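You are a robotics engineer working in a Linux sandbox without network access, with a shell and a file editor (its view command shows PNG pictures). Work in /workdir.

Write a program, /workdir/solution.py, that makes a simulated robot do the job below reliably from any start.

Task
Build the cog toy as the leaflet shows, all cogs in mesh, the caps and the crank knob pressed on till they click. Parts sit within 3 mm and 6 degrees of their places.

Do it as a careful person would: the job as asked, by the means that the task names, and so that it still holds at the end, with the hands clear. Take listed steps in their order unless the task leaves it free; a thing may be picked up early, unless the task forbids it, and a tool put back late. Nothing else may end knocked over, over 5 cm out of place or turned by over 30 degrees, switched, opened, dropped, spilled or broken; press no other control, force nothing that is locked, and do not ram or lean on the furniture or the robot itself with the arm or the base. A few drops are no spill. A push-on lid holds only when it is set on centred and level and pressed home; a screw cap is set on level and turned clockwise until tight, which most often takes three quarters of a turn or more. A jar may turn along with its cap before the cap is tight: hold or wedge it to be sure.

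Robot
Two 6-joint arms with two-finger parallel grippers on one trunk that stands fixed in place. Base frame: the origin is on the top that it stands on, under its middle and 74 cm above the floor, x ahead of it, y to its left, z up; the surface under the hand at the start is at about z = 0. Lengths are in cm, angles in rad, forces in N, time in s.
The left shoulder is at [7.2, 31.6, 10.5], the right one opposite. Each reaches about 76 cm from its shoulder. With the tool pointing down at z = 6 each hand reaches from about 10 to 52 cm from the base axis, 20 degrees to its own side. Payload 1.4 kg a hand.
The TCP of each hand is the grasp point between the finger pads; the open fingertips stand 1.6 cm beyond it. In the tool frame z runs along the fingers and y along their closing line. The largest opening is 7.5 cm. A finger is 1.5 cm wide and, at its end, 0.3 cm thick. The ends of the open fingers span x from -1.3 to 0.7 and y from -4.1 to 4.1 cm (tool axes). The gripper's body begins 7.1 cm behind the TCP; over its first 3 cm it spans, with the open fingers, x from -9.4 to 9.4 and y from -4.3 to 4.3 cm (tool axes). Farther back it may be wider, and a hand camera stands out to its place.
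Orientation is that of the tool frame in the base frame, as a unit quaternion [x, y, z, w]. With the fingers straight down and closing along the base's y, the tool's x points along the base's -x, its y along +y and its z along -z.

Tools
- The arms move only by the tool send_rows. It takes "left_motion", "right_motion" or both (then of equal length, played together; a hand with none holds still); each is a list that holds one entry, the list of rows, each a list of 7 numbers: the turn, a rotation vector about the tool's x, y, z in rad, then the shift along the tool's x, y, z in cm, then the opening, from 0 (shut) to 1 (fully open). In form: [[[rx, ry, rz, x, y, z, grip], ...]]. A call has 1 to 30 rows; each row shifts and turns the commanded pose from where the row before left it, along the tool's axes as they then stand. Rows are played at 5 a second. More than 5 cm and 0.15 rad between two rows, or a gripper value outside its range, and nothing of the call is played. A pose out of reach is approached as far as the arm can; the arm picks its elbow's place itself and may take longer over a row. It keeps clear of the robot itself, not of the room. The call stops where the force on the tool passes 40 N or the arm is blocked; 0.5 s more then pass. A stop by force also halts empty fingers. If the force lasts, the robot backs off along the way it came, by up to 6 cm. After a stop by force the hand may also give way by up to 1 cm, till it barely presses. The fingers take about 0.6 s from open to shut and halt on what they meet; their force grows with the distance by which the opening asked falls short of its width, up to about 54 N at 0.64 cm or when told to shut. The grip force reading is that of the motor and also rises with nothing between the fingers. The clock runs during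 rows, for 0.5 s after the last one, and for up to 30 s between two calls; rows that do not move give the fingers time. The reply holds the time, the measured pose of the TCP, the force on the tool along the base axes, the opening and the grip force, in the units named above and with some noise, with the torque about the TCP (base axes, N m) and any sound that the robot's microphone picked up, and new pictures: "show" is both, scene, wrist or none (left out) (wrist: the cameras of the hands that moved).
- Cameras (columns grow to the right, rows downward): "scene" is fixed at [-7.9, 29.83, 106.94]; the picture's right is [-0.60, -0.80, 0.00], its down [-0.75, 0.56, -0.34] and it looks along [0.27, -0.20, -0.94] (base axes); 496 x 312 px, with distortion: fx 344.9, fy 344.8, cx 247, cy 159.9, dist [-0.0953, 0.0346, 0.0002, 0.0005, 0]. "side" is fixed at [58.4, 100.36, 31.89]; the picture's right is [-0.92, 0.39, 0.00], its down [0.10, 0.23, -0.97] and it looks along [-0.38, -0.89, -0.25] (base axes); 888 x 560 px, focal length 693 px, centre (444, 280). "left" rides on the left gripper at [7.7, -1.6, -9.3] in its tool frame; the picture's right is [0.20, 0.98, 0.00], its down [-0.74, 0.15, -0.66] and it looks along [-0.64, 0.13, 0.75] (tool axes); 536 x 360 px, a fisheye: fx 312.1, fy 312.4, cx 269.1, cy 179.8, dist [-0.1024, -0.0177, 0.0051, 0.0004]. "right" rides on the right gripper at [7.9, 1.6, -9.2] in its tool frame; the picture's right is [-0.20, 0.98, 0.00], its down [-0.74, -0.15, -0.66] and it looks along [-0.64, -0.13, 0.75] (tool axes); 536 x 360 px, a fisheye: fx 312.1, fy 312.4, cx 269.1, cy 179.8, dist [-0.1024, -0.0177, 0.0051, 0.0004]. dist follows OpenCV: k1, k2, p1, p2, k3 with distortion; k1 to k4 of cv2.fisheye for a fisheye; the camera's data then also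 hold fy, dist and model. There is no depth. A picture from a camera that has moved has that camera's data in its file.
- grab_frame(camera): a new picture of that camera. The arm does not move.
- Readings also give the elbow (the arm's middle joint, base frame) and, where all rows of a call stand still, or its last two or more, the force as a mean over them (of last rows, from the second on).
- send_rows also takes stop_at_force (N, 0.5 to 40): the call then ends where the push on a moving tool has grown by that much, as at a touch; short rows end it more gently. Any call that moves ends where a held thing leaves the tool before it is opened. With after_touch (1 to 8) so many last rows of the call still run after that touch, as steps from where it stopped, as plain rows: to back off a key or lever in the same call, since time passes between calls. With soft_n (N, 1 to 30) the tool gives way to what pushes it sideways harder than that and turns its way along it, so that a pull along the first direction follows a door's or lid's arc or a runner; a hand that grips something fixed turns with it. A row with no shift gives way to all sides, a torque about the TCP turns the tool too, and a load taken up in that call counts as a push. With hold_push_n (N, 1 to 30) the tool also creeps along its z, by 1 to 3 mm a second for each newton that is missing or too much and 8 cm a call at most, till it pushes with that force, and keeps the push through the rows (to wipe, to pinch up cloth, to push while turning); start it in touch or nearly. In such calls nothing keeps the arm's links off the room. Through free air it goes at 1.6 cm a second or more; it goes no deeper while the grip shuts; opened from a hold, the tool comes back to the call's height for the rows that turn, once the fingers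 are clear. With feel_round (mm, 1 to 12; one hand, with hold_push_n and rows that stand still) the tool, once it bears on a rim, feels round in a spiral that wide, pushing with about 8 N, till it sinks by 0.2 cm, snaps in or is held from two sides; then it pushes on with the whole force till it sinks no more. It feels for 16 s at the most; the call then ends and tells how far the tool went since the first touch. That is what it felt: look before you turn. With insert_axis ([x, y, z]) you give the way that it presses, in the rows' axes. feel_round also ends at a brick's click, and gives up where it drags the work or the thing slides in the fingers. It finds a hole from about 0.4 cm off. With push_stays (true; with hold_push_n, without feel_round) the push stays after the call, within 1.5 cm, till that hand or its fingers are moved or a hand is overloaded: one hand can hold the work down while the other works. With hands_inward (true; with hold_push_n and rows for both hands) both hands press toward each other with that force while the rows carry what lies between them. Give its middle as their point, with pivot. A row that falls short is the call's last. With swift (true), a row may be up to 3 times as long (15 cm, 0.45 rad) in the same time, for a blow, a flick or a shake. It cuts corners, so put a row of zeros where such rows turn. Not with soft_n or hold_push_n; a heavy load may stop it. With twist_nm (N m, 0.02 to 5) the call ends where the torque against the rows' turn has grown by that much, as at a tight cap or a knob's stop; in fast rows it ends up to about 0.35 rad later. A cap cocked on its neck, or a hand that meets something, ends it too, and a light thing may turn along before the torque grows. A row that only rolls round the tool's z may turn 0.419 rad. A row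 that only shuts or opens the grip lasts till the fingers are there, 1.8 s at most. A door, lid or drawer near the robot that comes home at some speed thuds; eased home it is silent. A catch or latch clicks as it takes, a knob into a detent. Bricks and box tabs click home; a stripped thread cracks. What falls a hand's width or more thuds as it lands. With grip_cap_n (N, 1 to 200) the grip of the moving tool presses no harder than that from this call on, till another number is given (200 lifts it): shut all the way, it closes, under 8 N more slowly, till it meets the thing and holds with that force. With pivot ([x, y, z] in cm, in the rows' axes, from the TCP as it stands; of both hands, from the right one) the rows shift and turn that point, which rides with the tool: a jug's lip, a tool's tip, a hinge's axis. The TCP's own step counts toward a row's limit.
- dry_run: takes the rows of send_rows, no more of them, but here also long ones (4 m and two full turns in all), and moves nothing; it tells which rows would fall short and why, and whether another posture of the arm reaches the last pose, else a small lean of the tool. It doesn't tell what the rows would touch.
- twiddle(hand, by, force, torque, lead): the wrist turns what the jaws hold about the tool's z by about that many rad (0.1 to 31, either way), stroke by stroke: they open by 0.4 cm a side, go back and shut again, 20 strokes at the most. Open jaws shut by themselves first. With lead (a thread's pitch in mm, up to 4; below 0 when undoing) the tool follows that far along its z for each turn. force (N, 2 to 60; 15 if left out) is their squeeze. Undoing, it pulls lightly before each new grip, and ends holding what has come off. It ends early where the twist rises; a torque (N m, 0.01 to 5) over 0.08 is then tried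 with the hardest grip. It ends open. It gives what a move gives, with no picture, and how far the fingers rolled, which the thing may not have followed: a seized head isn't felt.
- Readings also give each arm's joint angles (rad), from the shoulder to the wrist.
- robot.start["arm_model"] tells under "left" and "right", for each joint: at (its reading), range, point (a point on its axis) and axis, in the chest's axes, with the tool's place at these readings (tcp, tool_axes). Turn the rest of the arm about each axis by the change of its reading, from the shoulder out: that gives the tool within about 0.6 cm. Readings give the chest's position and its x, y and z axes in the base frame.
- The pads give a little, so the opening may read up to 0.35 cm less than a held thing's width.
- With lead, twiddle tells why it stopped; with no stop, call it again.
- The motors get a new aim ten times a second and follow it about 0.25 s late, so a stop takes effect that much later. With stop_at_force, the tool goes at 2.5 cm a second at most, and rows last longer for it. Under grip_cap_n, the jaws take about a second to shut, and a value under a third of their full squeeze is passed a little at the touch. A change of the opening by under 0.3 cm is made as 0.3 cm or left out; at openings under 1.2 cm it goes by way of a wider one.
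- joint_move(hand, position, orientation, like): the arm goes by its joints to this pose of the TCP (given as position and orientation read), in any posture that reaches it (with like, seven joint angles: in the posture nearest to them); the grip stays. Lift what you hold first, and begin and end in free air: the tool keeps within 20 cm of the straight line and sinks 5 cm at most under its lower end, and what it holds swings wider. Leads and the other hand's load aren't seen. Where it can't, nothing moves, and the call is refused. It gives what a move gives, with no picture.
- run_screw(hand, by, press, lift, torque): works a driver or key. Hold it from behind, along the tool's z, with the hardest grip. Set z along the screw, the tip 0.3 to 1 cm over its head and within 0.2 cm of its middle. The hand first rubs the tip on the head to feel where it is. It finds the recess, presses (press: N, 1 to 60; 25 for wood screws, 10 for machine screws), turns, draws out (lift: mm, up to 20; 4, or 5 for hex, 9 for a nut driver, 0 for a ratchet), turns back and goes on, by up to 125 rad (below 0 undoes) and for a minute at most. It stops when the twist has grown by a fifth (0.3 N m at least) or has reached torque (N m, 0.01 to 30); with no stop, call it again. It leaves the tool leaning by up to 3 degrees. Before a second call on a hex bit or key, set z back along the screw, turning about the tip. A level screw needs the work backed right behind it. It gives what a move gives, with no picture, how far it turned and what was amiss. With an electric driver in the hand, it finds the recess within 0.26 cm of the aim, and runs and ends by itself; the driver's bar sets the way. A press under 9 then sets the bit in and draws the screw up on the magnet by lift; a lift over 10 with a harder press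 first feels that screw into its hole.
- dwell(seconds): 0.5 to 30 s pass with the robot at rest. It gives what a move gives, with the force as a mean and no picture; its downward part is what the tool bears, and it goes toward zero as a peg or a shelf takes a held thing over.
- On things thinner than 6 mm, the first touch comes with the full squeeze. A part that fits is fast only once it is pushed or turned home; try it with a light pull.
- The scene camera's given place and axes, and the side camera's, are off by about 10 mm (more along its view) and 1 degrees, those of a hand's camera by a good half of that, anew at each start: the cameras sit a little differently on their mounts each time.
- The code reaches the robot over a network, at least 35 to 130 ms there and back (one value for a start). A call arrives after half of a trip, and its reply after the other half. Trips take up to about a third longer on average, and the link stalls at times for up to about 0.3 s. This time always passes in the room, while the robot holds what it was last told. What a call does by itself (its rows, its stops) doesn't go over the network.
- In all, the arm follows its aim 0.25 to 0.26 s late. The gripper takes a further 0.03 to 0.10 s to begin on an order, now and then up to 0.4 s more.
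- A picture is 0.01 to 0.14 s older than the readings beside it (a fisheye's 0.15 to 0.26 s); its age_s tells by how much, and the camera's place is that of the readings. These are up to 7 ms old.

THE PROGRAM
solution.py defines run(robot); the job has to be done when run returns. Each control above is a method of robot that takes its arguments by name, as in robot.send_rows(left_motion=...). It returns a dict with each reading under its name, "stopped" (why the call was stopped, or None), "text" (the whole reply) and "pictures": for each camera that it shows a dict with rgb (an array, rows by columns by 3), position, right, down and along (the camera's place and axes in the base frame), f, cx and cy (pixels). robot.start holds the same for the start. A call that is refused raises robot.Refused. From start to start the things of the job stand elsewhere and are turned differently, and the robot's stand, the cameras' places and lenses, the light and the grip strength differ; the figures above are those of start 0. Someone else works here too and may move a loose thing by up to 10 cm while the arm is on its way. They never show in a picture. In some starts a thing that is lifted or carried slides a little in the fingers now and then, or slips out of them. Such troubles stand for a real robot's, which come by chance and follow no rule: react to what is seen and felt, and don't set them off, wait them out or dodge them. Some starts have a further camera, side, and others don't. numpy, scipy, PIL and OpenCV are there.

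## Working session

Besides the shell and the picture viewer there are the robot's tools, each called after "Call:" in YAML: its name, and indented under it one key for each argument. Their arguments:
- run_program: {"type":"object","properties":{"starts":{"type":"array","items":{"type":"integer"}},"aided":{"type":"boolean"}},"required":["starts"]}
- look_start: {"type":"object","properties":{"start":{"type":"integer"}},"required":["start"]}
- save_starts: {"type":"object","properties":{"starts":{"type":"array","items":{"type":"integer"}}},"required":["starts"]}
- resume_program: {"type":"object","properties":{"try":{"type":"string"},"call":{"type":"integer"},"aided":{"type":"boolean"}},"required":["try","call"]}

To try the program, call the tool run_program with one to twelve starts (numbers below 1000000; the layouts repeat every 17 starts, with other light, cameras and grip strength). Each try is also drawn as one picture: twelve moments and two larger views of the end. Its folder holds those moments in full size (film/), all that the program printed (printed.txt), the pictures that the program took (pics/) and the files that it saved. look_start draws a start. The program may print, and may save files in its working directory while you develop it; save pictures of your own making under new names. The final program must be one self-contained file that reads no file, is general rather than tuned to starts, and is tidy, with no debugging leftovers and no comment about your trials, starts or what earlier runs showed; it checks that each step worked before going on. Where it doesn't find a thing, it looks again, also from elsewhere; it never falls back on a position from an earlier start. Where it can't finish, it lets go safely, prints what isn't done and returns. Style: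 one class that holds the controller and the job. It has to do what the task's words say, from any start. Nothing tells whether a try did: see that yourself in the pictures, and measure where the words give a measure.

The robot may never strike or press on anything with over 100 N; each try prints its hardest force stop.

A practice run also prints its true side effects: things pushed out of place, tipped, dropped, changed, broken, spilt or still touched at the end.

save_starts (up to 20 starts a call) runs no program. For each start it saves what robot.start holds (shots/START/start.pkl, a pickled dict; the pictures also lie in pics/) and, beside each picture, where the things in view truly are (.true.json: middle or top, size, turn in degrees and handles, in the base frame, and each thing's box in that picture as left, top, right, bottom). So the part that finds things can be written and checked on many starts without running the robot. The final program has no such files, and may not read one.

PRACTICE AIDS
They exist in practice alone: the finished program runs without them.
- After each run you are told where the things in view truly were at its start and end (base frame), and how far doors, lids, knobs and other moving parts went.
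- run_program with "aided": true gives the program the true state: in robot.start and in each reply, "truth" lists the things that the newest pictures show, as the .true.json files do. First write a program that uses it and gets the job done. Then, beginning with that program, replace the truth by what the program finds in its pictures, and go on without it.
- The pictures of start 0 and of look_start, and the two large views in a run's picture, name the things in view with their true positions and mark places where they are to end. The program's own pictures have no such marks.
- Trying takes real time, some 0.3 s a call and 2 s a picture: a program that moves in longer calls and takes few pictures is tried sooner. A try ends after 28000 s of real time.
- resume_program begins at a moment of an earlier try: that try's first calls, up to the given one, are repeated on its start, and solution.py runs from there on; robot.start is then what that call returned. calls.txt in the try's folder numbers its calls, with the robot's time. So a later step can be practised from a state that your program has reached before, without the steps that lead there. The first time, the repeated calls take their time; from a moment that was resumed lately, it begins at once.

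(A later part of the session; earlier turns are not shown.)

```bash
cd /workdir; sed -n 1,250p src/c_1look.py
```

```text
    # ------------------------------------------------------------ pictures

    def snapshot(self, hand):
        """A view from the hand's camera, with the hand at rest."""
        if hand.name not in (self.reply.get('pictures') or {}):
            self.play_rows(hand, still=1, show='wrist')
        picture = self.reply['pictures'][hand.name]
        axes = np.array([picture['right'], picture['down'], picture['along']], float).T
        camera = pose(picture['position'], Rotation.from_matrix(axes).as_rotvec())
        shot = Record(index=hand.index, foot=hand.foot, angles=hand.angles, play=hand.play,
                      torques=gravity_torques(hand.angles),
                      mount=inv(forward(hand.foot, hand.angles)) @ camera)
        if hand.mount is None:
            hand.mount = inv(hand.reading) @ camera
            hand.lens = {key: picture[key] for key in ('f', 'fy', 'cx', 'cy', 'dist')}
        return Record(hand=hand, shot=shot, lens=hand.lens, opening=hand.opening,
                      rgb=np.float32(picture['rgb']), camera=self.camera_of(shot))

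    def develop(self, view):
        """Masks the fingers and the picture's dark corners, and names the colours."""
        hand, (rows, columns) = view.hand, view.rgb.shape[:2]
        y, x = np.indices((rows, columns))
        rim = np.hypot(x - view.lens['cx'], y - view.lens['cy']) > .45 * columns
        hidden = np.uint8(rim & (view.rgb.max(2) < 20))
        pieces = [np.linspace(*finger[level:level + 2], 4).reshape(-1, 3)
                  for finger in finger_corners(view.opening) for level in range(3)]
        pieces += [np.array([(x, y + dy, z) for x, z in ((.9, -5.6), (-9, -5), (.9, -8))
                             for dy in (0, 1.5)]) for y in np.arange(-6, 5, 1.5)]
        for piece in pieces:
            outline = cv2.convexHull(np.int32(self.in_hand_pixels(hand, piece)))
            cv2.fillConvexPoly(hidden, outline, 1)
        hidden[[0, -1]] = hidden[:, [0, -1]] = 1
        view.clear = cv2.dilate(hidden, np.ones((7, 7), np.uint8)) == 0
        view.labels = classify(view.rgb, view.clear, hand.chroma)
        return view

    def look(self, hand):
        return self.develop(self.snapshot(hand))

    def find_fingertips(self, hand, views):
        """The open fingers are what stays dark while all else goes by."""
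        light = np.percentile([view.rgb.mean(2) for view in views], 70, axis=0).astype(np.float32)
        light = cv2.resize(light, None, fx=4, fy=4, interpolation=cv2.INTER_CUBIC)
        tips = []
        for finger in finger_corners(FULL_OPENING):
            tip, knee = self.in_hand_pixels(hand, finger[:2, :2].mean(1))
            corner = np.int32(4 * (tip - (55, 55))).clip(0)
            window = light[corner[1]:corner[1] + 520, corner[0]:corner[0] + 440]
            dark = np.uint8(window < np.percentile(window, (2, 70)).mean())
            _, pieces, stats, _ = cv2.connectedComponentsWithStats(dark)
            points = np.argwhere(pieces == 1 + stats[1:, cv2.CC_STAT_AREA].argmax())[:, ::-1]
            outward = points @ unit(tip - knee)
            tips.append((points[outward > outward.max() - 4].mean(0) + corner - 1.5) / 4
                        + .5 * unit(tip - knee))
        hand.tips = np.array(tips)

    def find_furniture(self, views):
        """The table is the rectangle round the largest patch of its colour. The leaflet's foot
        is a stretch of paper with table before it and at both ends."""
        def pattern(x, y):
            beside = np.abs(y) - LEAFLET.width / 2
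            return ((x > 0) & (x < 2) & (beside < 0), (x < 0) & (x > -2) & (beside < 0),
                    (np.abs(x) < 1.5) & (beside > 0) & (beside < 3))
        table = from_above(views, 0, 'table')
        patches = cv2.morphologyEx(np.uint8(table > .6), cv2.MORPH_OPEN, np.ones((5, 5), np.uint8))
        outline = max(cv2.findContours(patches, cv2.RETR_EXTERNAL, cv2.CHAIN_APPROX_SIMPLE)[0],
                      key=cv2.contourArea)
        self.table = cv2.boxPoints(cv2.minAreaRect(outline)) * 2 * CELL + MAP_CORNER
        self.log('table', self.table.round().tolist())  #dbg
        layers = [from_above(views, 0, 'white'), table, table / 2]
        score, frame = best_rectangle(layers, pattern, np.arange(-70, 71, 2) * DEG)
        self.log('leaflet', score, frame[:2, 3], heading(frame) / DEG)  #dbg
        if score > 1.6:
            self.leaflet = frame
        self.furniture = self.map_furniture()

    # ------------------------------------------------------------ the board

    def toy(self, without=None):
        """The board's solids with those of the parts on it, in the board's frame."""
        return self.models['board'] + [body for part in self.fitted_parts() if part is not without
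                                       for body in placed(self.models[part.kind], part.seat)]

    def carried(self, without=None):
        return [(self.models[hand.held.kind], hand.held.pose) for hand in self.hands
                if hand.held and hand.held is not without]

    def fit_slab(self, view, guess, covariance, widths):
        """Fits the board's outline to where the table ends."""
        toy, region = self.toy(), ~shows(view, 'table') * (1 - .5 * ~shows(view, 'wood'))
        return fit(view, toy[:1], guess, covariance, widths, (), region,
                   [(toy[1:], guess)] + self.carried())

    def fit_toy(self, view, guess, covariance, widths=(6, 3)):
        """Fits the board with all that is on it, starting from a guess and from its outline."""
        outline = self.fit_slab(view, guess, covariance, widths)
        fits = [fit(view, self.toy(), start, covariance, fine=(6, 4, 2.5, 1.5, 1.2), others=self.carried())
                for start in [guess] + ([outline.pose] if outline else [])]
        return max(filter(None, fits), key=lambda found: found.support, default=None)

    def find_board(self, views):
        """Finds the board anew and calibrates the arms on it, from rough to fine."""
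        def pattern(x, y):
            out = np.maximum(np.abs(x) - BOARD.length / 2, np.abs(y) - BOARD.width / 2)
            return out < 0, (out > 0) & (out < 3)
        colours = {'wood'} | {KINDS[part.kind].colour for part in self.fitted_parts()} - {'white', 'black'}
        layers = [from_above(views, 1.5, *colours), from_above(views, 1.5, 'table')]
        score, frame = best_rectangle(layers, pattern, np.arange(0, 180, 4) * DEG)
        if score < 1.05:
            raise RuntimeError('the board is not in sight')
        board, earlier = Record(pose=frame), self.sightings
        inner = apply(frame, np.c_[board_outline() * .8, np.full(len(board_outline()), BOARD.height)])
        cover = [lookup(shows(view, *colours), pixels_of(view, inner)).mean() for view in views]
        good = [views[i] for i in np.argsort(cover)[::-1] if cover[i] > .12]
        for widths, slack in (((45, 30, 20, 12, 8, 5, 3), 20), ((20, 12, 8, 5, 3), 8)):
            self.sightings = list(earlier)
            for view in good:
                noise = loose(slack / 10, slack / 200) + view_noise(view, board.pose, slack)
                found = self.fit_slab(view, board.pose, noise, widths)
                if found and found.support > .7 and found.count > 30:
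                    self.note(view, found, board, found.pose)
                    self.calibrate(2 * (slack > 10), views)
            self.calibrate(4, views)
        turns = [board.pose, board.pose @ about('z', np.pi)]
        fits = [[self.fit_toy(view, guess, view_noise(view, guess, 4)) for view in good] for guess in turns]
        better = np.argmax([sum(found.support for found in row if found) for row in fits])
        board.pose, self.sightings = turns[better], list(earlier)
        for view, found in zip(good, fits[better]):
            if found and found.support > .5 and found.count > 40:
                self.note(view, found, board, found.pose)
        if len(self.sightings) < len(earlier) + 2:
            raise RuntimeError('the board could not be measured')
        self.calibrate(4, views)
        self.board = board

    def fit_seated(self, view, part, board, lift=0.):
        """Fits a part at its seat on the board, free to turn and to sit somewhat higher."""
        spec = KINDS[part.kind]
        return fit(view, self.models[part.kind], board @ part.seat,
                   loose(.05, .1 * bool(spec.teeth), .03 + lift), (10, 6, 3),
                   region=shows(view, spec.colour), others=[(self.toy(part), board)] + self.carried())

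    def locate_board(self, view):
        """Where this view has the board, after reading how its cogs are turned. None if it is
        not where it was."""
        guess = self.board.pose
        noise = loose(.15, .01) + view_noise(view, guess, 2)
        found = self.fit_toy(view, guess, noise, (12, 6, 3))
        if not found:
            return None
        cogs = [part for part in self.fitted_parts() if KINDS[part.kind].teeth]
        for part in cogs:
            cog = self.fit_seated(view, part, found.pose)
            if cog and cog.support > .6 and cog.count > 40:
                turn = heading(inv(found.pose @ part.seat) @ cog.pose)
                self.log('   ', part.kind, 'turned', round(turn / DEG, 1), round(cog.support, 2), cog.count)  #dbg
                part.seat = part.seat @ about('z', turn) @ self.best_twin(view, part, cog.pose)
        if cogs:
            found = fit(view, self.toy(), found.pose, noise, others=self.carried()) or found
        self.log('  board', round(found.support, 2), found.count, gap(found.pose, guess), np.sqrt(np.diag(found.spread))[:3])  #dbg
        if found.support < .55:
            return None
        if norm(gap(found.pose, guess) * (1, 1, 0, 0, 0, 12)) > .7:
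            self.board = Record(pose=pose(found.pose[:3, 3] * (1, 1, 0), heading(found.pose) * UP))
        self.note(view, found, self.board, found.pose)
        seen = inv(view.camera) @ found.pose
        self.calibrate(1, [view])
        return view.camera @ seen

    # ------------------------------------------------------------ the loose parts

    def fitted_parts(self):
        return [part for part in self.parts if part.seat is not None]

    def loose_parts(self):
        return [part for part in self.parts if part.seat is None
                and all(part is not hand.held for hand in self.hands)]

    def add_part(self, kind, frame, seat=None):
        mark = Record(pose=pose(middle_of(kind, frame) * (1, 1, 0), heading(frame) * UP))
        self.parts.append(Record(kind=kind, pose=frame, odd=False, looks=0., votes=np.zeros(len(twins(kind))),
                                 mark=mark, seat=seat, in_hand=None, gripped=None, taken=None, width=None, balked=False))
        return self.parts[-1]

    def forget(self, part):
        self.parts = [other for other in self.parts if other is not part]
        self.lost.append(part)

    def fit_part(self, view, kind, guess, odd, shift=.6):
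        """Fits a part that rests flat or, if it is odd, anyhow above the table. Its colour leads
        there, except for the knob on the board, which is of the same wood."""
        turn = .15 * bool(KINDS[kind].teeth) if abs(guess[2, 2]) > .9 else .4
        noise = loose(shift, turn, .7 * odd, .25 * odd) + view_noise(view, guess, 1.5)
        scale = view.lens['f'] / norm(gap(guess, view.camera)[:3])
        coarse = [width for width in (14, 10, 7) if width < .8 * scale] + [5, 3]
        if kind == 'knob' and lowest_of(kind, guess) > 1:
            middle, steps = middle_of(kind, guess), np.linspace(-2, 2, 11)
            near = (pose(middle + shift * grid(steps, steps))[:, None] @ about('z', steps[::2] / 10)
                    @ pose(-middle) @ guess).reshape(-1, 4, 4)
            guess, coarse = near[contrast(view, kind, near, .05 + 1.5 / scale).argmax()], ()
        found = fit(view, self.models[kind], guess, noise, coarse, (4, 2.5, 1.5, 1.2)[bool(coarse):],
                    shows(view, KINDS[kind].colour), [(self.toy(), self.board.pose)] + self.carried())
        if not found or odd and lowest_of(kind, found.pose) < -.4:
            return None
        found.odd = odd
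        return found

    def on_bare_board(self, eye, ray):
        """Whether a ray meets the board before anything that is on it."""
        toy, into = self.toy(), inv(self.board.pose)
        slab, rest = (first_hit(shape, apply(into, eye[None])[0], ray[None] @ into[:3, :3].T)[0]
                      for shape in (toy[:1], toy[1:]))
        return slab < rest

    def blobs(self, view, kind, anywhere):
        """The rays toward patches of a part's colour and size; unless it may be anywhere, only
        toward those that have the bare table round them."""
        spec, eye = KINDS[kind], view.camera[:3, 3]
        patch, rims = np.uint8(shows(view, spec.colour)), drum(self.models[kind][0], .1 if anywhere else .7)
        taken = [self.board.pose @ part.seat for part in self.fitted_parts() if part.kind == kind]
        for frame in taken + [hand.held.pose for hand in self.hands if hand.held and hand.held.kind == kind]:
            cv2.fillConvexPoly(patch, cv2.convexHull(np.int32(pixels_of(view, apply(frame, rims)))), 0)
        patch = cv2.morphologyEx(patch, cv2.MORPH_OPEN, cv2.getStructuringElement(cv2.MORPH_CROSS, (3, 3)))
        for outline in cv2.findContours(patch, cv2.RETR_EXTERNAL, cv2.CHAIN_APPROX_NONE)[0]:
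            hull = cv2.convexHull(outline)
            size = cv2.moments(hull)
            if size['m00'] < 25:
                continue
            centre = np.array([size['m10'], size['m01']]) / size['m00']
            rays = unproject(view.lens, hull[:, 0]) @ view.camera[:3, :3].T
            if rays[:, 2].max() > -.25:
                continue
            ray = unit(np.r_[cv2.minEnclosingCircle(np.float32(-100 * rays[:, :2] / rays[:, 2:]))[0], -100])
            spot = eye + ray * (.8 - eye[2]) / ray[2]
            thick = DISC if spec.teeth else min(spec.height, 2.5)
            area = size['m00'] * (norm(spot - eye) / view.lens['f']) ** 2
            expected = np.pi * spec.radius ** 2 * -ray[2] + 2 * spec.radius * thick * norm(ray[:2])
            filled = shows(view, spec.colour)[cv2.fillConvexPoly(0 * patch, hull, 1) > 0].mean()
            around = outline[:, 0] + 5 * unit(outline[:, 0] - centre)
            alone = (lookup(view.clear, around).mean() > .85
                     and lookup(shows(view, 'table'), around).mean() > .6)
            if not (.35 < area / expected < 2.6 and height_at(self.furniture < .5, spot) and (alone or anywhere)):
                continue
            if kind == 'knob' and filled > .8 and not self.on_bare_board(eye, ray) or kind != 'knob' and filled > .45:
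                yield ray

    def evidence(self, kind, frame, views):
        """For each view, how much of a part at this pose would be in sight, and how much of it
        shows in its colour."""
```

```bash
cd /workdir; sed -n 251,481p src/c_1look.py
```

```text
        spec, things = KINDS[kind], [(self.toy(), self.board.pose)] + self.carried()
        rims = drum(self.models[kind][0])
        points, shares = apply(frame, rims.mean(0) + (rims - rims.mean(0)) * (.7, .7, .3)), []
        for view in views:
            labels = lookup(view.labels, pixels_of(view, points))
            if labels.any():
                labels = labels * in_sight(points, view.camera[:3, 3], things)
            shares.append([np.mean(labels > 0), np.mean(labels == COLOURS.index(spec.colour))])
        return np.array(shares).T

    def identify(self, view, kind, ray, witnesses):
        """How a part rests along this ray: the best fit of the ways it could, the likelier first.
        With other views as witnesses, it may rest anyhow and on anything."""
        spec, eye = KINDS[kind], view.camera[:3, 3]
        flat, lying = [(0, 0)], [(yaw, np.pi / 2) for yaw in np.arange(8) * np.pi / 4]
        usual, other = (lying, flat) if kind == 'knob' else (flat, [(0, np.pi)] if spec.teeth else lying)
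        rounds = [(usual, 0, False, 0)]
        if witnesses is not None:
            spots = eye + np.outer((np.arange(.5, 8, .25) - eye[2]) / ray[2], ray)
            tops = height_at(self.heights() * (self.furniture < 1), spots)
            levels = np.unique(tops[(tops > 1) & (spots[:, 2] > tops) & (spots[:, 2] < tops + 2)])
            leaning = product(np.arange(6) * np.pi / 3, (.4, .8, 1.5, 2.7) if spec.teeth else (.6,))
            anyhow = [*usual, *other, *leaning]
            rounds += [(other, 0, False, .02)] + [(usual + other, level, False, .05) for level in levels]
            rounds += [(anyhow, level, True, .15) for level in (0, *levels)]
        best = Record(score=0, support=0)
        for ways, level, odd, doubt in rounds:
            if best.score > .85 - doubt:
                break
            for yaw, lean in ways:
                for phase in np.arange(3) * 2 * np.pi / 3 / spec.teeth if spec.teeth else [0]:
                    guess = resting(kind, level * UP, yaw, lean) @ about('z', phase)
                    middle = apply(guess, drum(self.models[kind][0])).mean(0)
                    spot = eye + ray * (middle[2] - eye[2]) / ray[2] - middle
                    found = self.fit_part(view, kind, pose(spot * (1, 1, 0)) @ guess, odd)
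                    if not found or found.support < max(.68, best.score + doubt):
                        continue
                    found.score, whole = found.support - doubt, found.share > .7
                    if witnesses is not None:
                        seen, shown = self.evidence(kind, found.pose, [view, *witnesses])
                        found.score -= max(0, .8 - (shown[1:].sum() + .08) / (seen[1:].sum() + .1))
                        whole = seen[0] > .4
                        found.seen, found.shown = seen, shown  #dbg
                    best = found if whole and found.score > best.score else best
        return best if best.score > .45 else None

    def trace_knob(self, views, least):
        """Looks for the knob's outline on and by the board in all views together, and lists the
        best place if it is so good. Where the fingers have found nothing, it counts for less."""
        if len(views) < 2:
            return
        spots = apply(self.board.pose, grid(np.arange(-18, 18, .3), np.arange(-12, 12, .3)))
        ground, frames = self.heights(margin=0), []
        level = height_at(ground, spots)
        for yaw in np.arange(16) * np.pi / 16:
            lying = resting('knob', spots, yaw, np.pi / 2)
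            ends = [height_at(ground, spots + end * lying[:, :3, 2]) for end in (-1.7, 1.7)]
            bridge = np.min(ends, 0)
            frames += [raised(lying, level), raised(lying, bridge)[bridge > level]]
        frames += [raised(resting('knob', spots, 0, 0), level), self.board.pose @ self.seats(STEPS[-1])[:1]]
        scores = np.concatenate([norm([contrast(view, 'knob', some, .22) for view in views], axis=0)
                                 for some in frames]) / np.sqrt(len(views))
        frames, best = np.concatenate(frames), Record(score=least, pose=None)
        middles = middle_of('knob', frames)
        for tool in self.hands[0].tried + self.hands[1].tried:
            scores -= .1 * (norm(middles - tool[:3, 3], axis=1) < 3)
        for _ in range(5):
            index = scores.argmax()
            fits = [self.fit_part(view, 'knob', frames[index], False, .15) for view in views]
            score = scores[index] + sum(found.support for found in fits if found) / (sum(map(bool, fits)) + .2)
            self.log('  trace', middles[index], posture(frames[index]), scores[index], score)  #dbg
            best = Record(score=score, pose=frames[index]) if score > best.score else best
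            scores[norm(middles - middles[index], axis=1) < 2] = 0
        if best.pose is not None:
            part = self.add_part('knob', best.pose)
            part.mark = None
            for view in views:
                part.pose = part.pose @ self.best_twin(view, part, part.pose)

    def votes(self, view, part, frames):
        """What a view says for each of a part's look-alike poses: where the red cog has its pin,
        how the yellow one's pinion is turned, at which end a cap or the knob is hollow."""
        kind, spec = part.kind, KINDS[part.kind]
        toward = apply(inv(frames[0]), view.camera[None, :3, 3])[0] - spec.height / 2 * UP
        if kind == 'red cog':
            pins = apply(frames, np.c_[circle(.12, 5) + (PIN.offset, 0), np.full(5, DISC + .5)])
            pixels = pixels_of(view, pins)
            pale = -lookup(tones(view.rgb)[..., 0], pixels).mean(1)
            things = [(self.toy(part), self.board.pose)] + self.carried(part)
            clear = (lookup(view.clear, pixels) & in_sight(
                pins.reshape(-1, 3), view.camera[:3, 3], things).reshape(-1, 5)).all(1)
            if clear.sum() < 6 or unit(toward)[2] < .5:
                return 0
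            return clear * (4 * (pale - np.median(pale[clear])) - .8).clip(-.3, 1) * (15 / norm(toward)) ** 2
        if kind == 'yellow cog':
            fits = [fit(view, self.models[kind][1:2], frame, loose(.01, .005), fine=(1.5,))
                    for frame in frames[:7]]
            return np.tile([found.support if found else 0 for found in fits], 2)
        if kind not in PRESSED:
            return np.zeros(len(frames)) if spec.teeth else frames[:, 2, 2]
        end, facing = spec.height * (toward[2] > 0), abs(unit(toward)[2]) - .25
        rings = [pixels_of(view, apply(frames[0], np.c_[circle(radius, 12), np.full(12, end)]))
                 for radius in (.12, .68)]
        if facing < 0 or not lookup(view.clear, rings[0]).all():
            return 0
        centre, rim = (np.median(lookup(view.rgb[..., 0], ring)) for ring in rings)
        hollow = np.clip((.78 - centre / (rim + 1)) * 5, -1, 1) * facing * 10 / norm(toward)
        return hollow * np.array((-1, 1) if end else (1, -1))

    def best_twin(self, view, part, frame):
        """The turn from a part's pose to the look-alike that has most votes after this view.
        Its lead is kept so small that two clear views overturn it."""
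        votes = part.votes + self.votes(view, part, frame @ twins(part.kind))
        best = votes.argmax()
        part.votes = np.roll(votes - votes[best], -best).clip(-1.7)
        return twins(part.kind)[best]

    def take_sighting(self, view, part, found):
        frame = nearest_twin(part.kind, found.pose, part.pose)
        part.pose, part.odd = frame @ self.best_twin(view, part, frame), found.odd
        part.looks += found.support
        if part.mark and found.pose[2, 2] > .99:
            self.note(view, found, part.mark, nearest_twin(part.kind, found.pose, part.mark.pose))

    def register(self, views, lost=None):
        """Updates the list of loose parts from these views, the best fit having the last word.
        One kind may be looked for anywhere."""
        for part, view in product(self.loose_parts(), views):
            middle = middle_of(part.kind, part.pose)
            pixels = pixels_of(view, middle + np.c_[circle(.5, 8), np.zeros(8)])
            if lookup(shows(view, 'table'), pixels).all() and norm(middle - view.camera[:3, 3]) < 35:
                self.log('  gone', part.kind, middle)  #dbg
                self.forget(part)
        for kind in dict.fromkeys(step.kind for step in STEPS[len(self.fitted_parts()):]):
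            fits = []
            for view in views:
                witnesses = [other for other in views if other is not view] if kind == lost else None
                fits += [(self.identify(view, kind, ray, witnesses), view)
                         for ray in self.blobs(view, kind, kind == lost)]
            for found, view in sorted((each for each in fits if each[0]), key=lambda each: each[0].score):
                part = self.part_at(kind, found)
                part.mark = None if kind == lost else part.mark
                self.take_sighting(view, part, found)
                if kind == lost:  #dbg
                    self.log('  seen', middle_of(kind, found.pose), posture(found.pose), found.odd, round(found.support, 2), round(found.score, 2))  #dbg

    def drop_doubles(self):
        """Of two loose parts at one place, the less often seen is a mistake."""
        kept = []
        for part in sorted(self.loose_parts(), key=lambda part: -part.looks):
            if any(norm(middle_of(part.kind, part.pose) - middle_of(other.kind, other.pose))
                   < max(1.5, KINDS[other.kind].radius, KINDS[part.kind].radius) for other in kept):
                self.log('  double', part.kind, part.pose[:3, 3], part.looks)  #dbg
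                self.parts = [other for other in self.parts if other is not part]
            else:
                kept.append(part)

    def part_at(self, kind, found):
        """The loose part that a fit is of: a known one, or a new one."""
        middle = middle_of(kind, found.pose)
        for part in self.loose_parts():
            if part.kind == kind and norm(middle_of(kind, part.pose) - middle) < 1.9:
                return part
        self.log('  new', kind, middle, posture(found.pose), round(found.support, 2), found.odd)  #dbg
        return self.add_part(kind, found.pose)

    def sweep(self, hand):
        """Views that show the hand's half of the table."""
        views, hand.grip = [], 1.
        for stance in SURVEY:
            with suppress(RuntimeError):
                self.travel(hand, self.stance(hand, *stance), not views, still=2, show='wrist')
                views.append(self.snapshot(hand))
        self.park(hand)
        return views

    def survey(self):
        """Looks over the whole table with both hands, calibrates and lists the things."""
        views, self.parts, self.sightings, self.board = [], [], [], None
        for hand in self.hands:
            own = self.sweep(hand)
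            self.find_fingertips(hand, own)
            hand.chroma = table_chroma(own)
            views += own
        self.calibrate(3, views)
        for view in views:
            self.develop(view)
        self.find_board(views)
        self.find_furniture(views)
        for view in views:
            self.register([view])
        self.calibrate(3, views)
        for part in self.parts:
            if part.pose[2, 2] > .99:
                part.pose = nearest_twin(part.kind, part.mark.pose, part.pose)
        self.drop_doubles()
        self.log('survey', [(p.kind, posture(p.pose), middle_of(p.kind, p.pose)[:2].round(1).tolist(), round(float(p.looks), 1)) for p in self.parts])  #dbg
        return views  #dbg

    def get_bearings(self):
        """Surveys the table, and once more if the views disagree, as when a thing moved meanwhile."""
        try:
            self.survey()
            if sum(max(0, self.count_loose(kind) - needed(kind)) for kind in KINDS) < 2:
                return
        except RuntimeError as trouble:
            print(f'Looking again, because {trouble}.')
        self.survey()

    def views_of(self, spot, count):
        """Views of a spot from several sides, taken as they are asked for."""
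        yaw, tilt, back = (each.ravel() for each in np.meshgrid(
            np.arange(12) * np.pi / 6, np.array([0, 15, 30, 45]) * DEG, (10, 14, 19)))
        tools = pose(spot) @ about('z', yaw) @ about('y', np.pi - tilt) @ pose(np.outer(back, (.35, 0, -1)))
        hands = [hand for hand in self.hands if hand.held] or self.hands
        costs = np.array([self.effort(hand, tools, -1.5, self.heights(), FULL_OPENING, hand.held)
                          for hand in hands]) + (tilt / (25 * DEG)) ** 2 + np.abs(back - 14) / 8
        for _ in range(count):
            which, best = np.unravel_index(costs.argmin(), costs.shape)
            if not np.isfinite(costs.min()):
                return
            costs += 6 * (np.abs(wrap(yaw - yaw[best])) < 1.2)
            costs[1 - which:2 - which] += 1
            hand = hands[which]
            hand.grip = 0. if hand.held else 1.
            self.park(self.hands[1 - hand.index])
            try:
                self.travel(hand, tools[best], still=3, show='wrist')
            except RuntimeError:
                continue
            yield self.look(hand)
```

```bash
cd /workdir; sed -n 1,320p src/c_2job.py
```

```text
    # ------------------------------------------------------------ planning

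    @staticmethod
    def rim_grasps(part):
        """Tool poses that would take an upturned cog by three teeth, the hand leaning outward."""
        spec = KINDS[part.kind]
        pitch = 2 * np.pi / spec.teeth
        yaw, tilt = (each.ravel() for each in np.meshgrid(np.arange(spec.teeth) * pitch, RIM_TILTS))
        out = np.outer(np.where(tilt > 0, -1, 1), (spec.radius * np.cos(pitch) + .2, 0, 0))
        return (part.pose @ flipped(part.kind) @ about('z', yaw) @ pose(out + (spec.height - .85) * UP)
                @ about('y', np.pi - tilt) @ pose(-PAD))

    @staticmethod
    def grasps(part, skew, lean, aside):
        """Tool poses that would take a part where it rests, with the hand so far turned from
        square, leaning sideways and standing aside."""
        spec, frame, count, shifts = KINDS[part.kind], part.pose, 24, [0]
        tips, lowest = spec.tips, .12 + (spec.radius + .2) * abs(np.sin(lean))
        if posture(frame) == 'lying':
            axis = frame[:3, 2]
            across = unit(np.cross(UP, axis))
            frame = pose(middle_of(part.kind, frame) - spec.radius * UP)
            frame[:3, :3] = np.c_[axis, across, np.cross(axis, across)]
            count, tips = 2, 0
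            shifts = np.unique(np.array([-1, 0, 1]) * max(0, spec.height / 2 - .85) * (abs(skew) < 1))
        elif posture(frame) == 'inverted':
            frame, tips = frame @ flipped(part.kind), 0
        elif part.kind == 'yellow cog':
            count = PINION.teeth
        yaw, tilt, shift = (each.ravel() for each in np.meshgrid(
            np.arange(count) * 2 * np.pi / count + skew, TILTS, shifts))
        turn = about('z', yaw) @ about('x', lean) @ about('y', np.pi - tilt)
        height = max(tips, lowest) - apply(turn, FINGER[0] * (1, 0, 1) - PAD)[..., 2].min(-1)
        return frame @ pose(np.c_[shift, 0 * shift, height]) @ turn @ pose((0, aside, 0) - PAD)

    def effort(self, hand, tools, rise, ground, opening, load=None):
        """How awkward it is to move between these poses and so far above them; infinite where
        it can't be done. A hand that already holds a part makes do with smaller margins."""
        least, tight = (1 * DEG, -.4) if hand.held else (3 * DEG, -.1)
        cost = np.full(len(tools), np.inf)
        which = np.flatnonzero(self.leeway(hand, self.angles_for(hand, tools, rounds=0)) > -4 * DEG)
        if len(which):
            low, high = (self.angles_for(hand, raised(tools[which], z), rounds=1) for z in sorted((0, rise)))
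            leeway = np.minimum(self.leeway(hand, low), self.leeway(hand, high))
            which, low, high, leeway = (each[leeway > least] for each in (which, low, high, leeway))
        if len(which):
            ends = np.array([low, high])
            room = self.room(hand, ends, ground, opening, load).min(0) + np.abs(tools[which, 2, 1])
            wide, body = self.room(hand, low, ground, opening + 1.5, load), body_room(hand, ends, opening).min(0)
            joints = (2 * np.exp(-leeway / (4 * DEG)) + low[:, 4] ** 2 + .1 * low[:, 5] ** 2
                      + 4 * np.exp((28 - ends[..., 2].min(0) / DEG) / 6))
            cost[which] = np.where((room > tight) & (body > -1), joints + .5 * (wide < -.1)
                                   + 2 * (room < -.1) + 1.5 * (1.8 - body).clip(0), np.inf)
            for failed in hand.tried:
                apart = np.square(gap(tools[which], failed).reshape(-1, 2, 3)).sum(2)
                cost[which] += np.exp(-apart[:, 0] / 11) * (.5 + 4 * np.exp(-16 * apart[:, 1]))
        return cost

    @staticmethod
    def lift_for(part, ground):
        """How far a part has to go straight up to be free."""
        return max(HOVER, height_at(ground, part.pose[:3, 3]) + 1 - part.pose[2, 3])

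    def holds(self, part, ground):
        """The ways to take a part, the best first, for each hand that can. Where the hand can not
        get squarely over it, the fingers draw it in as they shut; one that lies may also be
        taken by its ends."""
        for hand in self.hands:
            if hand.held is part:
                return [Record(hand=hand, takes=inv(part.in_hand)[None], cost=np.zeros(1),
                               width=hand.opening, openings=[hand.opening])]
        spec, lying = KINDS[part.kind], posture(part.pose) == 'lying'
        spare = (FULL_OPENING - spec.width - .9) / 2
        # Skew, lean and shift aside, and what each costs.
        plain = [(0, 0, 0, 0), (0, 0, spare, 6), (0, 0, -spare, 6)]
        if not spec.teeth:
            lean = .26 if lying or spec.height > 1 else .15
            plain += [(0, side * lean, 0, 3 if lying else 8) for side in (-1, 1)]
        families = [(spec.width, plain)]
        if lying:
            skews = (-.5, -.3, .3, .5)
            families = [(spec.width, plain + [(skew, 0, 0, 35 * skew ** 2) for skew in skews]),
                        (spec.height, [(np.pi / 2 + skew, 0, 0, 5 * (spec.height < spec.width) + 50 * skew ** 2)
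                                       for skew in (0, *skews) if abs(skew) * spec.height < 1.3])]
        by_rim, options = spec.teeth and posture(part.pose) != 'upright', []
        for (width, variants), hand in product([(THREE_TEETH, plain[:1])] if by_rim else families, self.hands):
            variants = np.array(variants)
            takes = np.array([self.rim_grasps(part) if by_rim else self.grasps(part, *variant[:3])
                              for variant in variants])
            openings = np.minimum(FULL_OPENING, width + 1.6 + 2 * np.abs(variants[:, 2]))
            levelled = raised(takes, max(0, -lowest_of(part.kind, part.pose)))
            cost = (slant(takes) / (30 * DEG)) ** 2 + variants[:, 3:] + [
                self.effort(hand, tools, self.lift_for(part, ground), ground, opening)
                for tools, opening in zip(levelled, openings)]
            which = np.argsort(cost.min(0))[:np.isfinite(cost).any(0).sum()]
            chosen = cost.argmin(0)[which]
            if len(which):
                options.append(Record(hand=hand, takes=inv(part.pose) @ takes[chosen, which],
                                      cost=cost[chosen, which], width=width, openings=openings[chosen]))
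        return options

    def plans(self, part, goals, rise, ground, on_board):
        """For each group of goals, the least awkward way for one hand to bring a part there."""
        best = [Record(cost=np.inf) for _ in goals]
        count = 6000 // goals[..., 0, 0].size + 8 if posture(part.pose) == 'upright' else None
        for option in self.holds(part, ground):
            holds = option.takes[:count]
            if option.hand.held is not part:
                holds = inv(clamped(part.kind, inv(holds)))
            tools = (goals[:, :, None] @ holds).reshape(-1, 4, 4)
            cost = self.effort(option.hand, tools, rise, ground, option.width + 1)
            cost += (slant(tools) / ((16 if on_board else 60) * DEG)) ** 2
            cost[on_board & (slant(tools) > STEEPEST)] = np.inf
            cost = cost.reshape(*goals.shape[:2], -1) + option.cost[:count]
            cost += 12 * np.abs(wrap(slant(goals), np.pi / 2))[..., None]
            for group, table in enumerate(cost):
                goal, hold = np.unravel_index(table.argmin(), table.shape)
                if table.min() < best[group].cost:
                    best[group] = Record(cost=table.min(), hand=option.hand, take=option.takes[hold],
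                                         width=option.width, opening=option.openings[hold],
                                         goal=goals[group, goal], on_board=on_board)
        return best

    def seats(self, step):
        """The poses on the board at which a step's part may end, a cog's in mesh with its mate."""
        spot, teeth = AXLES[step.axle] * (1, 1, 0), KINDS[step.kind].teeth
        fitted = {part.kind: part.seat for part in self.fitted_parts()}
        yaws = np.arange(24) * np.pi / 12
        if step.kind == 'knob':
            spot = apply(fitted['red cog'], np.array([[PIN.offset, 0, 0]]))[0] * (1, 1, 0)
        if step.kind in MATES:
            mate, count = MATES[step.kind]
            line = np.arctan2(*(spot - fitted[mate][:3, 3])[1::-1])
            turned = count * (line - heading(fitted[mate])) - np.pi
            yaws = line + np.pi + (turned + 2 * np.pi * np.arange(teeth)) / teeth
        return pose(spot + step.height * UP, np.outer(yaws, UP))

    @staticmethod
    def span(step):
        """The height of the peg's top over the part's seat, and the height where it is let go."""
        top = PIN.height if step.kind == 'knob' else AXLES[step.axle, 2] - step.height
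        return top, max(0., top - KINDS[step.kind].height - .8) if 'spacer' in step.kind else 0.

    def plan_fitting(self, part, step, ground):
        top, end = self.span(step)
        goals = raised(self.board.pose @ self.seats(step), end)
        return self.plans(part, goals[None], top + 1.6 - end, ground, True)[0]

    def free_spots(self, part, ground):
        """Bare spots on the table, spread out, the roomy ones and those between the arms first."""
        room = cv2.distanceTransform(np.uint8(ground < .3), cv2.DIST_L2, 5) * CELL
        spots = grid(np.arange(9, 48, 1.5), np.arange(-48, 49, 1.5))
        spare = height_at(room, spots) - max(KINDS[part.kind].radius, KINDS[part.kind].height / 2)
        reach = np.array([norm(spots - hand.foot, axis=1) for hand in self.hands])
        score = np.minimum(spare, 8) - .4 * (reach.max(0) - 38).clip(0, 12)
        score[(spare < 1.5) | (reach.min(0) < 16) | (reach.min(0) > 46)] = -np.inf
        chosen = []
        while len(chosen) < 20 and np.isfinite(score.max()):
            chosen.append(spots[score.argmax()])
            score[norm(spots - chosen[-1], axis=1) < 8] = -np.inf
        return np.array(chosen).reshape(-1, 3)

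    @staticmethod
    def rests(part, spots, how, leaning=True):
        """Poses over each spot from which a part would come to rest in this posture. A cog is
        not left on its edge but so far past it that it falls upright."""
        spec, stage, yaws = KINDS[part.kind], POSTURES.index(how), np.arange(12) * np.pi / 6
        if spec.teeth and how == 'lying':
            frames = resting(part.kind, spots[:, None] + max(0, 8.6 - 2 * spec.radius) * UP, yaws, 66 * DEG)
            return (frames[:, :, None] @ twins(part.kind)).reshape(len(spots), -1, 4, 4)
        tipping = np.arctan2(spec.radius, spec.height / 2)
        leans = np.array([0, .33, .44] if leaning else [0]) * (np.pi / 2 - tipping if stage else tipping)
        lean, yaw = (each.ravel() for each in np.meshgrid(leans, yaws))
        return resting(part.kind, spots[:, None], yaw, lean + stage * np.pi / 2)

    def route(self, part, step):
        """The next move for a part: onto the board, or to a spot from which it gets on better."""
        ground, held = self.heights(without=part), any(hand.held for hand in self.hands)
        now = POSTURES.index(part.taken if held else posture(part.pose))
        ready = (held or not now) and not part.balked
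        best = self.plan_fitting(part, step, ground) if ready else Record(cost=np.inf)
        spots = self.free_spots(part, ground)
        if best.cost < RELAY + 1 or not len(spots):
            return best
        for stage in range(3) if held else range(max(now - 1, 0), now + 1):
            if best.cost < RELAY + 40 * stage:
                break
            goals = self.rests(part, spots, POSTURES[stage], held or part.odd or stage != now)
            if stage and stage == now:
                goals = goals[:6].reshape(-1, goals.shape[1] // 4, 4, 4)
            for plan in sorted(self.plans(part, goals, HOVER, ground, False), key=lambda plan: plan.cost):
                plan.cost += RELAY + 40 * stage
                if plan.cost >= best.cost:
                    break
                spot = middle_of(part.kind, plan.goal) * (1, 1, 0)
                there = Record(**{**vars(part), 'odd': False, 'pose': resting(
                    part.kind, spot, heading(plan.goal), stage * np.pi / 2)})
                if stage:
                    onward = self.plans(there, self.rests(there, spot[None], POSTURES[stage - 1]),
                                        HOVER, ground, False)[0]
                else:
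                    onward = self.plan_fitting(there, step, ground)
                plan.cost += min(onward.cost, 20 + norm(spot - self.board.pose[:3, 3]) / 4)
                best = plan if plan.cost < best.cost else best
        return best

    def choose(self, step):
        """The part for a step and its next move. One that has dropped on the board goes first."""
        parts = [part for part in self.loose_parts() if part.kind == step.kind]
        doubts = [3 / (1 + part.looks) ** 2 - 3 * (part.in_hand is not None)
                  - 20 * (lowest_of(part.kind, part.pose) > 1) for part in parts]
        direct = [self.plan_fitting(part, step, self.heights(without=part)).cost
                  if posture(part.pose) == 'upright' else np.inf for part in parts]
        far = [norm(part.pose[:3, 3] - self.board.pose[:3, 3]) / 20 for part in parts]
        for index in np.argsort(np.minimum(direct, 6 + np.array(far)) + doubts):
            plan = self.route(parts[index], step)
            if np.isfinite(plan.cost):
                break
        return parts[index], plan

    def covered(self, part):
        """Whether a part reaches under the red cog."""
        rims = apply(inv(self.board.pose) @ part.pose, drum(self.models[part.kind][0]))
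        under = (norm(rims[:, :2] - AXLES[0, :2], axis=1) < KINDS['red cog'].radius - .2) & (rims[:, 2] < SEAT + 1.5)
        return under.any() and any(other.kind == 'red cog' for other in self.fitted_parts())

    def way_out(self, part):
        """The shift that best takes a part to open ground."""
        middle, ways = middle_of(part.kind, part.pose), np.c_[circle(RAKE, 24), np.zeros(24)]
        flat = self.heights(part, .2) < lowest_of(part.kind, part.pose) + .5
        room = cv2.distanceTransform(np.uint8(flat), cv2.DIST_L2, 5)
        return ways[height_at(room, np.linspace(middle, middle + ways, 6)).sum(0).argmax()]

    def plan_raking(self, part):
        """How a fingertip can best get on top of a part, and the way from there to open ground.
        If it must, it leans and takes the part at the end that stands out."""
        ground, foot = self.heights(part, .2), lowest_of(part.kind, part.pose)
        middle, axis, way = middle_of(part.kind, part.pose), part.pose[:3, 2], self.way_out(part)
        outward = axis * (axis @ unit(way)) if posture(part.pose) == 'lying' else unit(way)
        yaw, tilt, lean, out = (each.ravel() for each in np.meshgrid(
            np.arange(24) * np.pi / 12, TILTS, (-.4, 0, .4), (0, .4, .8, 1.1)))
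        tops = middle + (middle[2] - foot) * UP - .3 * unit(way) + np.outer(out, outward)
        tools = (pose(tops) @ about('z', yaw) @ about('x', lean) @ about('y', np.pi - tilt)
                 @ pose((0, 0, -FINGER[0, 0, 2])))
        costs = np.array([sum(self.effort(hand, raised(each, .3), HOVER, ground, 0)
                              for each in (tools, pose(way) @ tools)) for hand in self.hands])
        costs += 4 * (tilt ** 2 + lean ** 2 + out)
        which, best = np.unravel_index(costs.argmin(), costs.shape)
        return Record(cost=costs.min(), hand=self.hands[which], take=inv(part.pose) @ tools[best], way=way)

    # ------------------------------------------------------------ handling

    def measure_loose(self, view, part):
        """Measures a part from close by; tells whether it is about where it was thought to be. The
        knob may hardly show on the board; there it is left to the fingers to tell."""
        before = part.pose
        found = self.fit_part(view, part.kind, before, part.odd, .4)
        self.log('  hover', found and (round(found.support, 2), found.count, gap(found.pose, before), np.sqrt(np.diag(found.spread))[:3]), part.votes[:2])  #dbg
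        if not found or found.support < .6:
            if part.kind == 'knob' and lowest_of('knob', before) > 1:
                return True
            self.forget(part)
            self.register([view], part.kind)
            return False
        if norm(gap(found.pose, before)[:2]) > .8:
            part.mark = None
        self.take_sighting(view, part, found)
        seen = inv(view.camera) @ part.pose
        self.calibrate(1, [view])
        part.pose = view.camera @ seen
        return norm(gap(part.pose, before) * (1, 1, 1, 6, 6, 6)) < 1.5

    def pick(self, part, plan):
        """Takes a part, unless the look from above it calls for another plan."""
        hand, lift = plan.hand, self.lift_for(part, self.heights(without=part))
        self.park(self.hands[1 - hand.index])
        hand.grip = plan.opening / FULL_OPENING
        self.travel(hand, raised(part.pose @ plan.take, lift), below=lift, still=3, show='wrist')
        if not self.measure_loose(self.look(hand), part):
            return
        self.close_in(hand, part.pose @ plan.take, (.9, .1), .2)
        self.set_grip(hand, 0)
        self.log('  gripped', hand.opening)  #dbg
        if not -.5 < hand.opening - plan.width < .35:
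            self.set_grip(hand, plan.opening)
            self.forget(part)
            raise RuntimeError(f'the fingers missed the {part.kind}')
        part.in_hand = part.gripped = clamped(part.kind, inv(self.tool(hand)) @ part.pose)
        hand.held, part.taken, part.width, part.mark = part, posture(part.pose), plan.width, None
        if self.covered(part):
            self.glide(hand, pose(.6 * self.way_out(part) + .2 * UP) @ self.tool(hand), .4)
        start = self.tool(hand)
        self.glide(hand, raised(start, lift))
        if self.tool(hand)[2, 3] < start[2, 3] + lift - 1.5 and self.reply[hand.name + '_force'][2] < -4:
            self.glide(hand, start)
            self.let_go(hand, lift)
            raise RuntimeError(f'the {part.kind} is stuck')

    def rake(self, part):
        """Draws a part that can not be taken out of its corner, with the fingers shut."""
        plan = self.plan_raking(part)
        self.log('== rake', middle_of(part.kind, part.pose), plan.cost, plan.way, slant(part.pose @ plan.take) / DEG)  #dbg
        if not np.isfinite(plan.cost):
            self.forget(part)
            raise RuntimeError(f'no hand can take the {part.kind}')
        hand, tool, middle = plan.hand, part.pose @ plan.take, middle_of(part.kind, part.pose)
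        hand.tried.append(tool)
        hand.grip = .3
        self.park(self.hands[1 - hand.index])
        self.travel(hand, raised(tool, HOVER), below=HOVER, still=3, show='wrist')
        if self.measure_loose(self.look(hand), part):
            tool = pose(middle_of(part.kind, part.pose) - middle) @ tool
            self.forget(part)
            self.set_grip(hand, 0)
            self.close_in(hand, tool, (.5,), .2)
            self.glide(hand, raised(tool, -.6), .3)
            self.glide(hand, pose(plan.way) @ self.tool(hand), .3)
            self.let_go(hand, HOVER)
```

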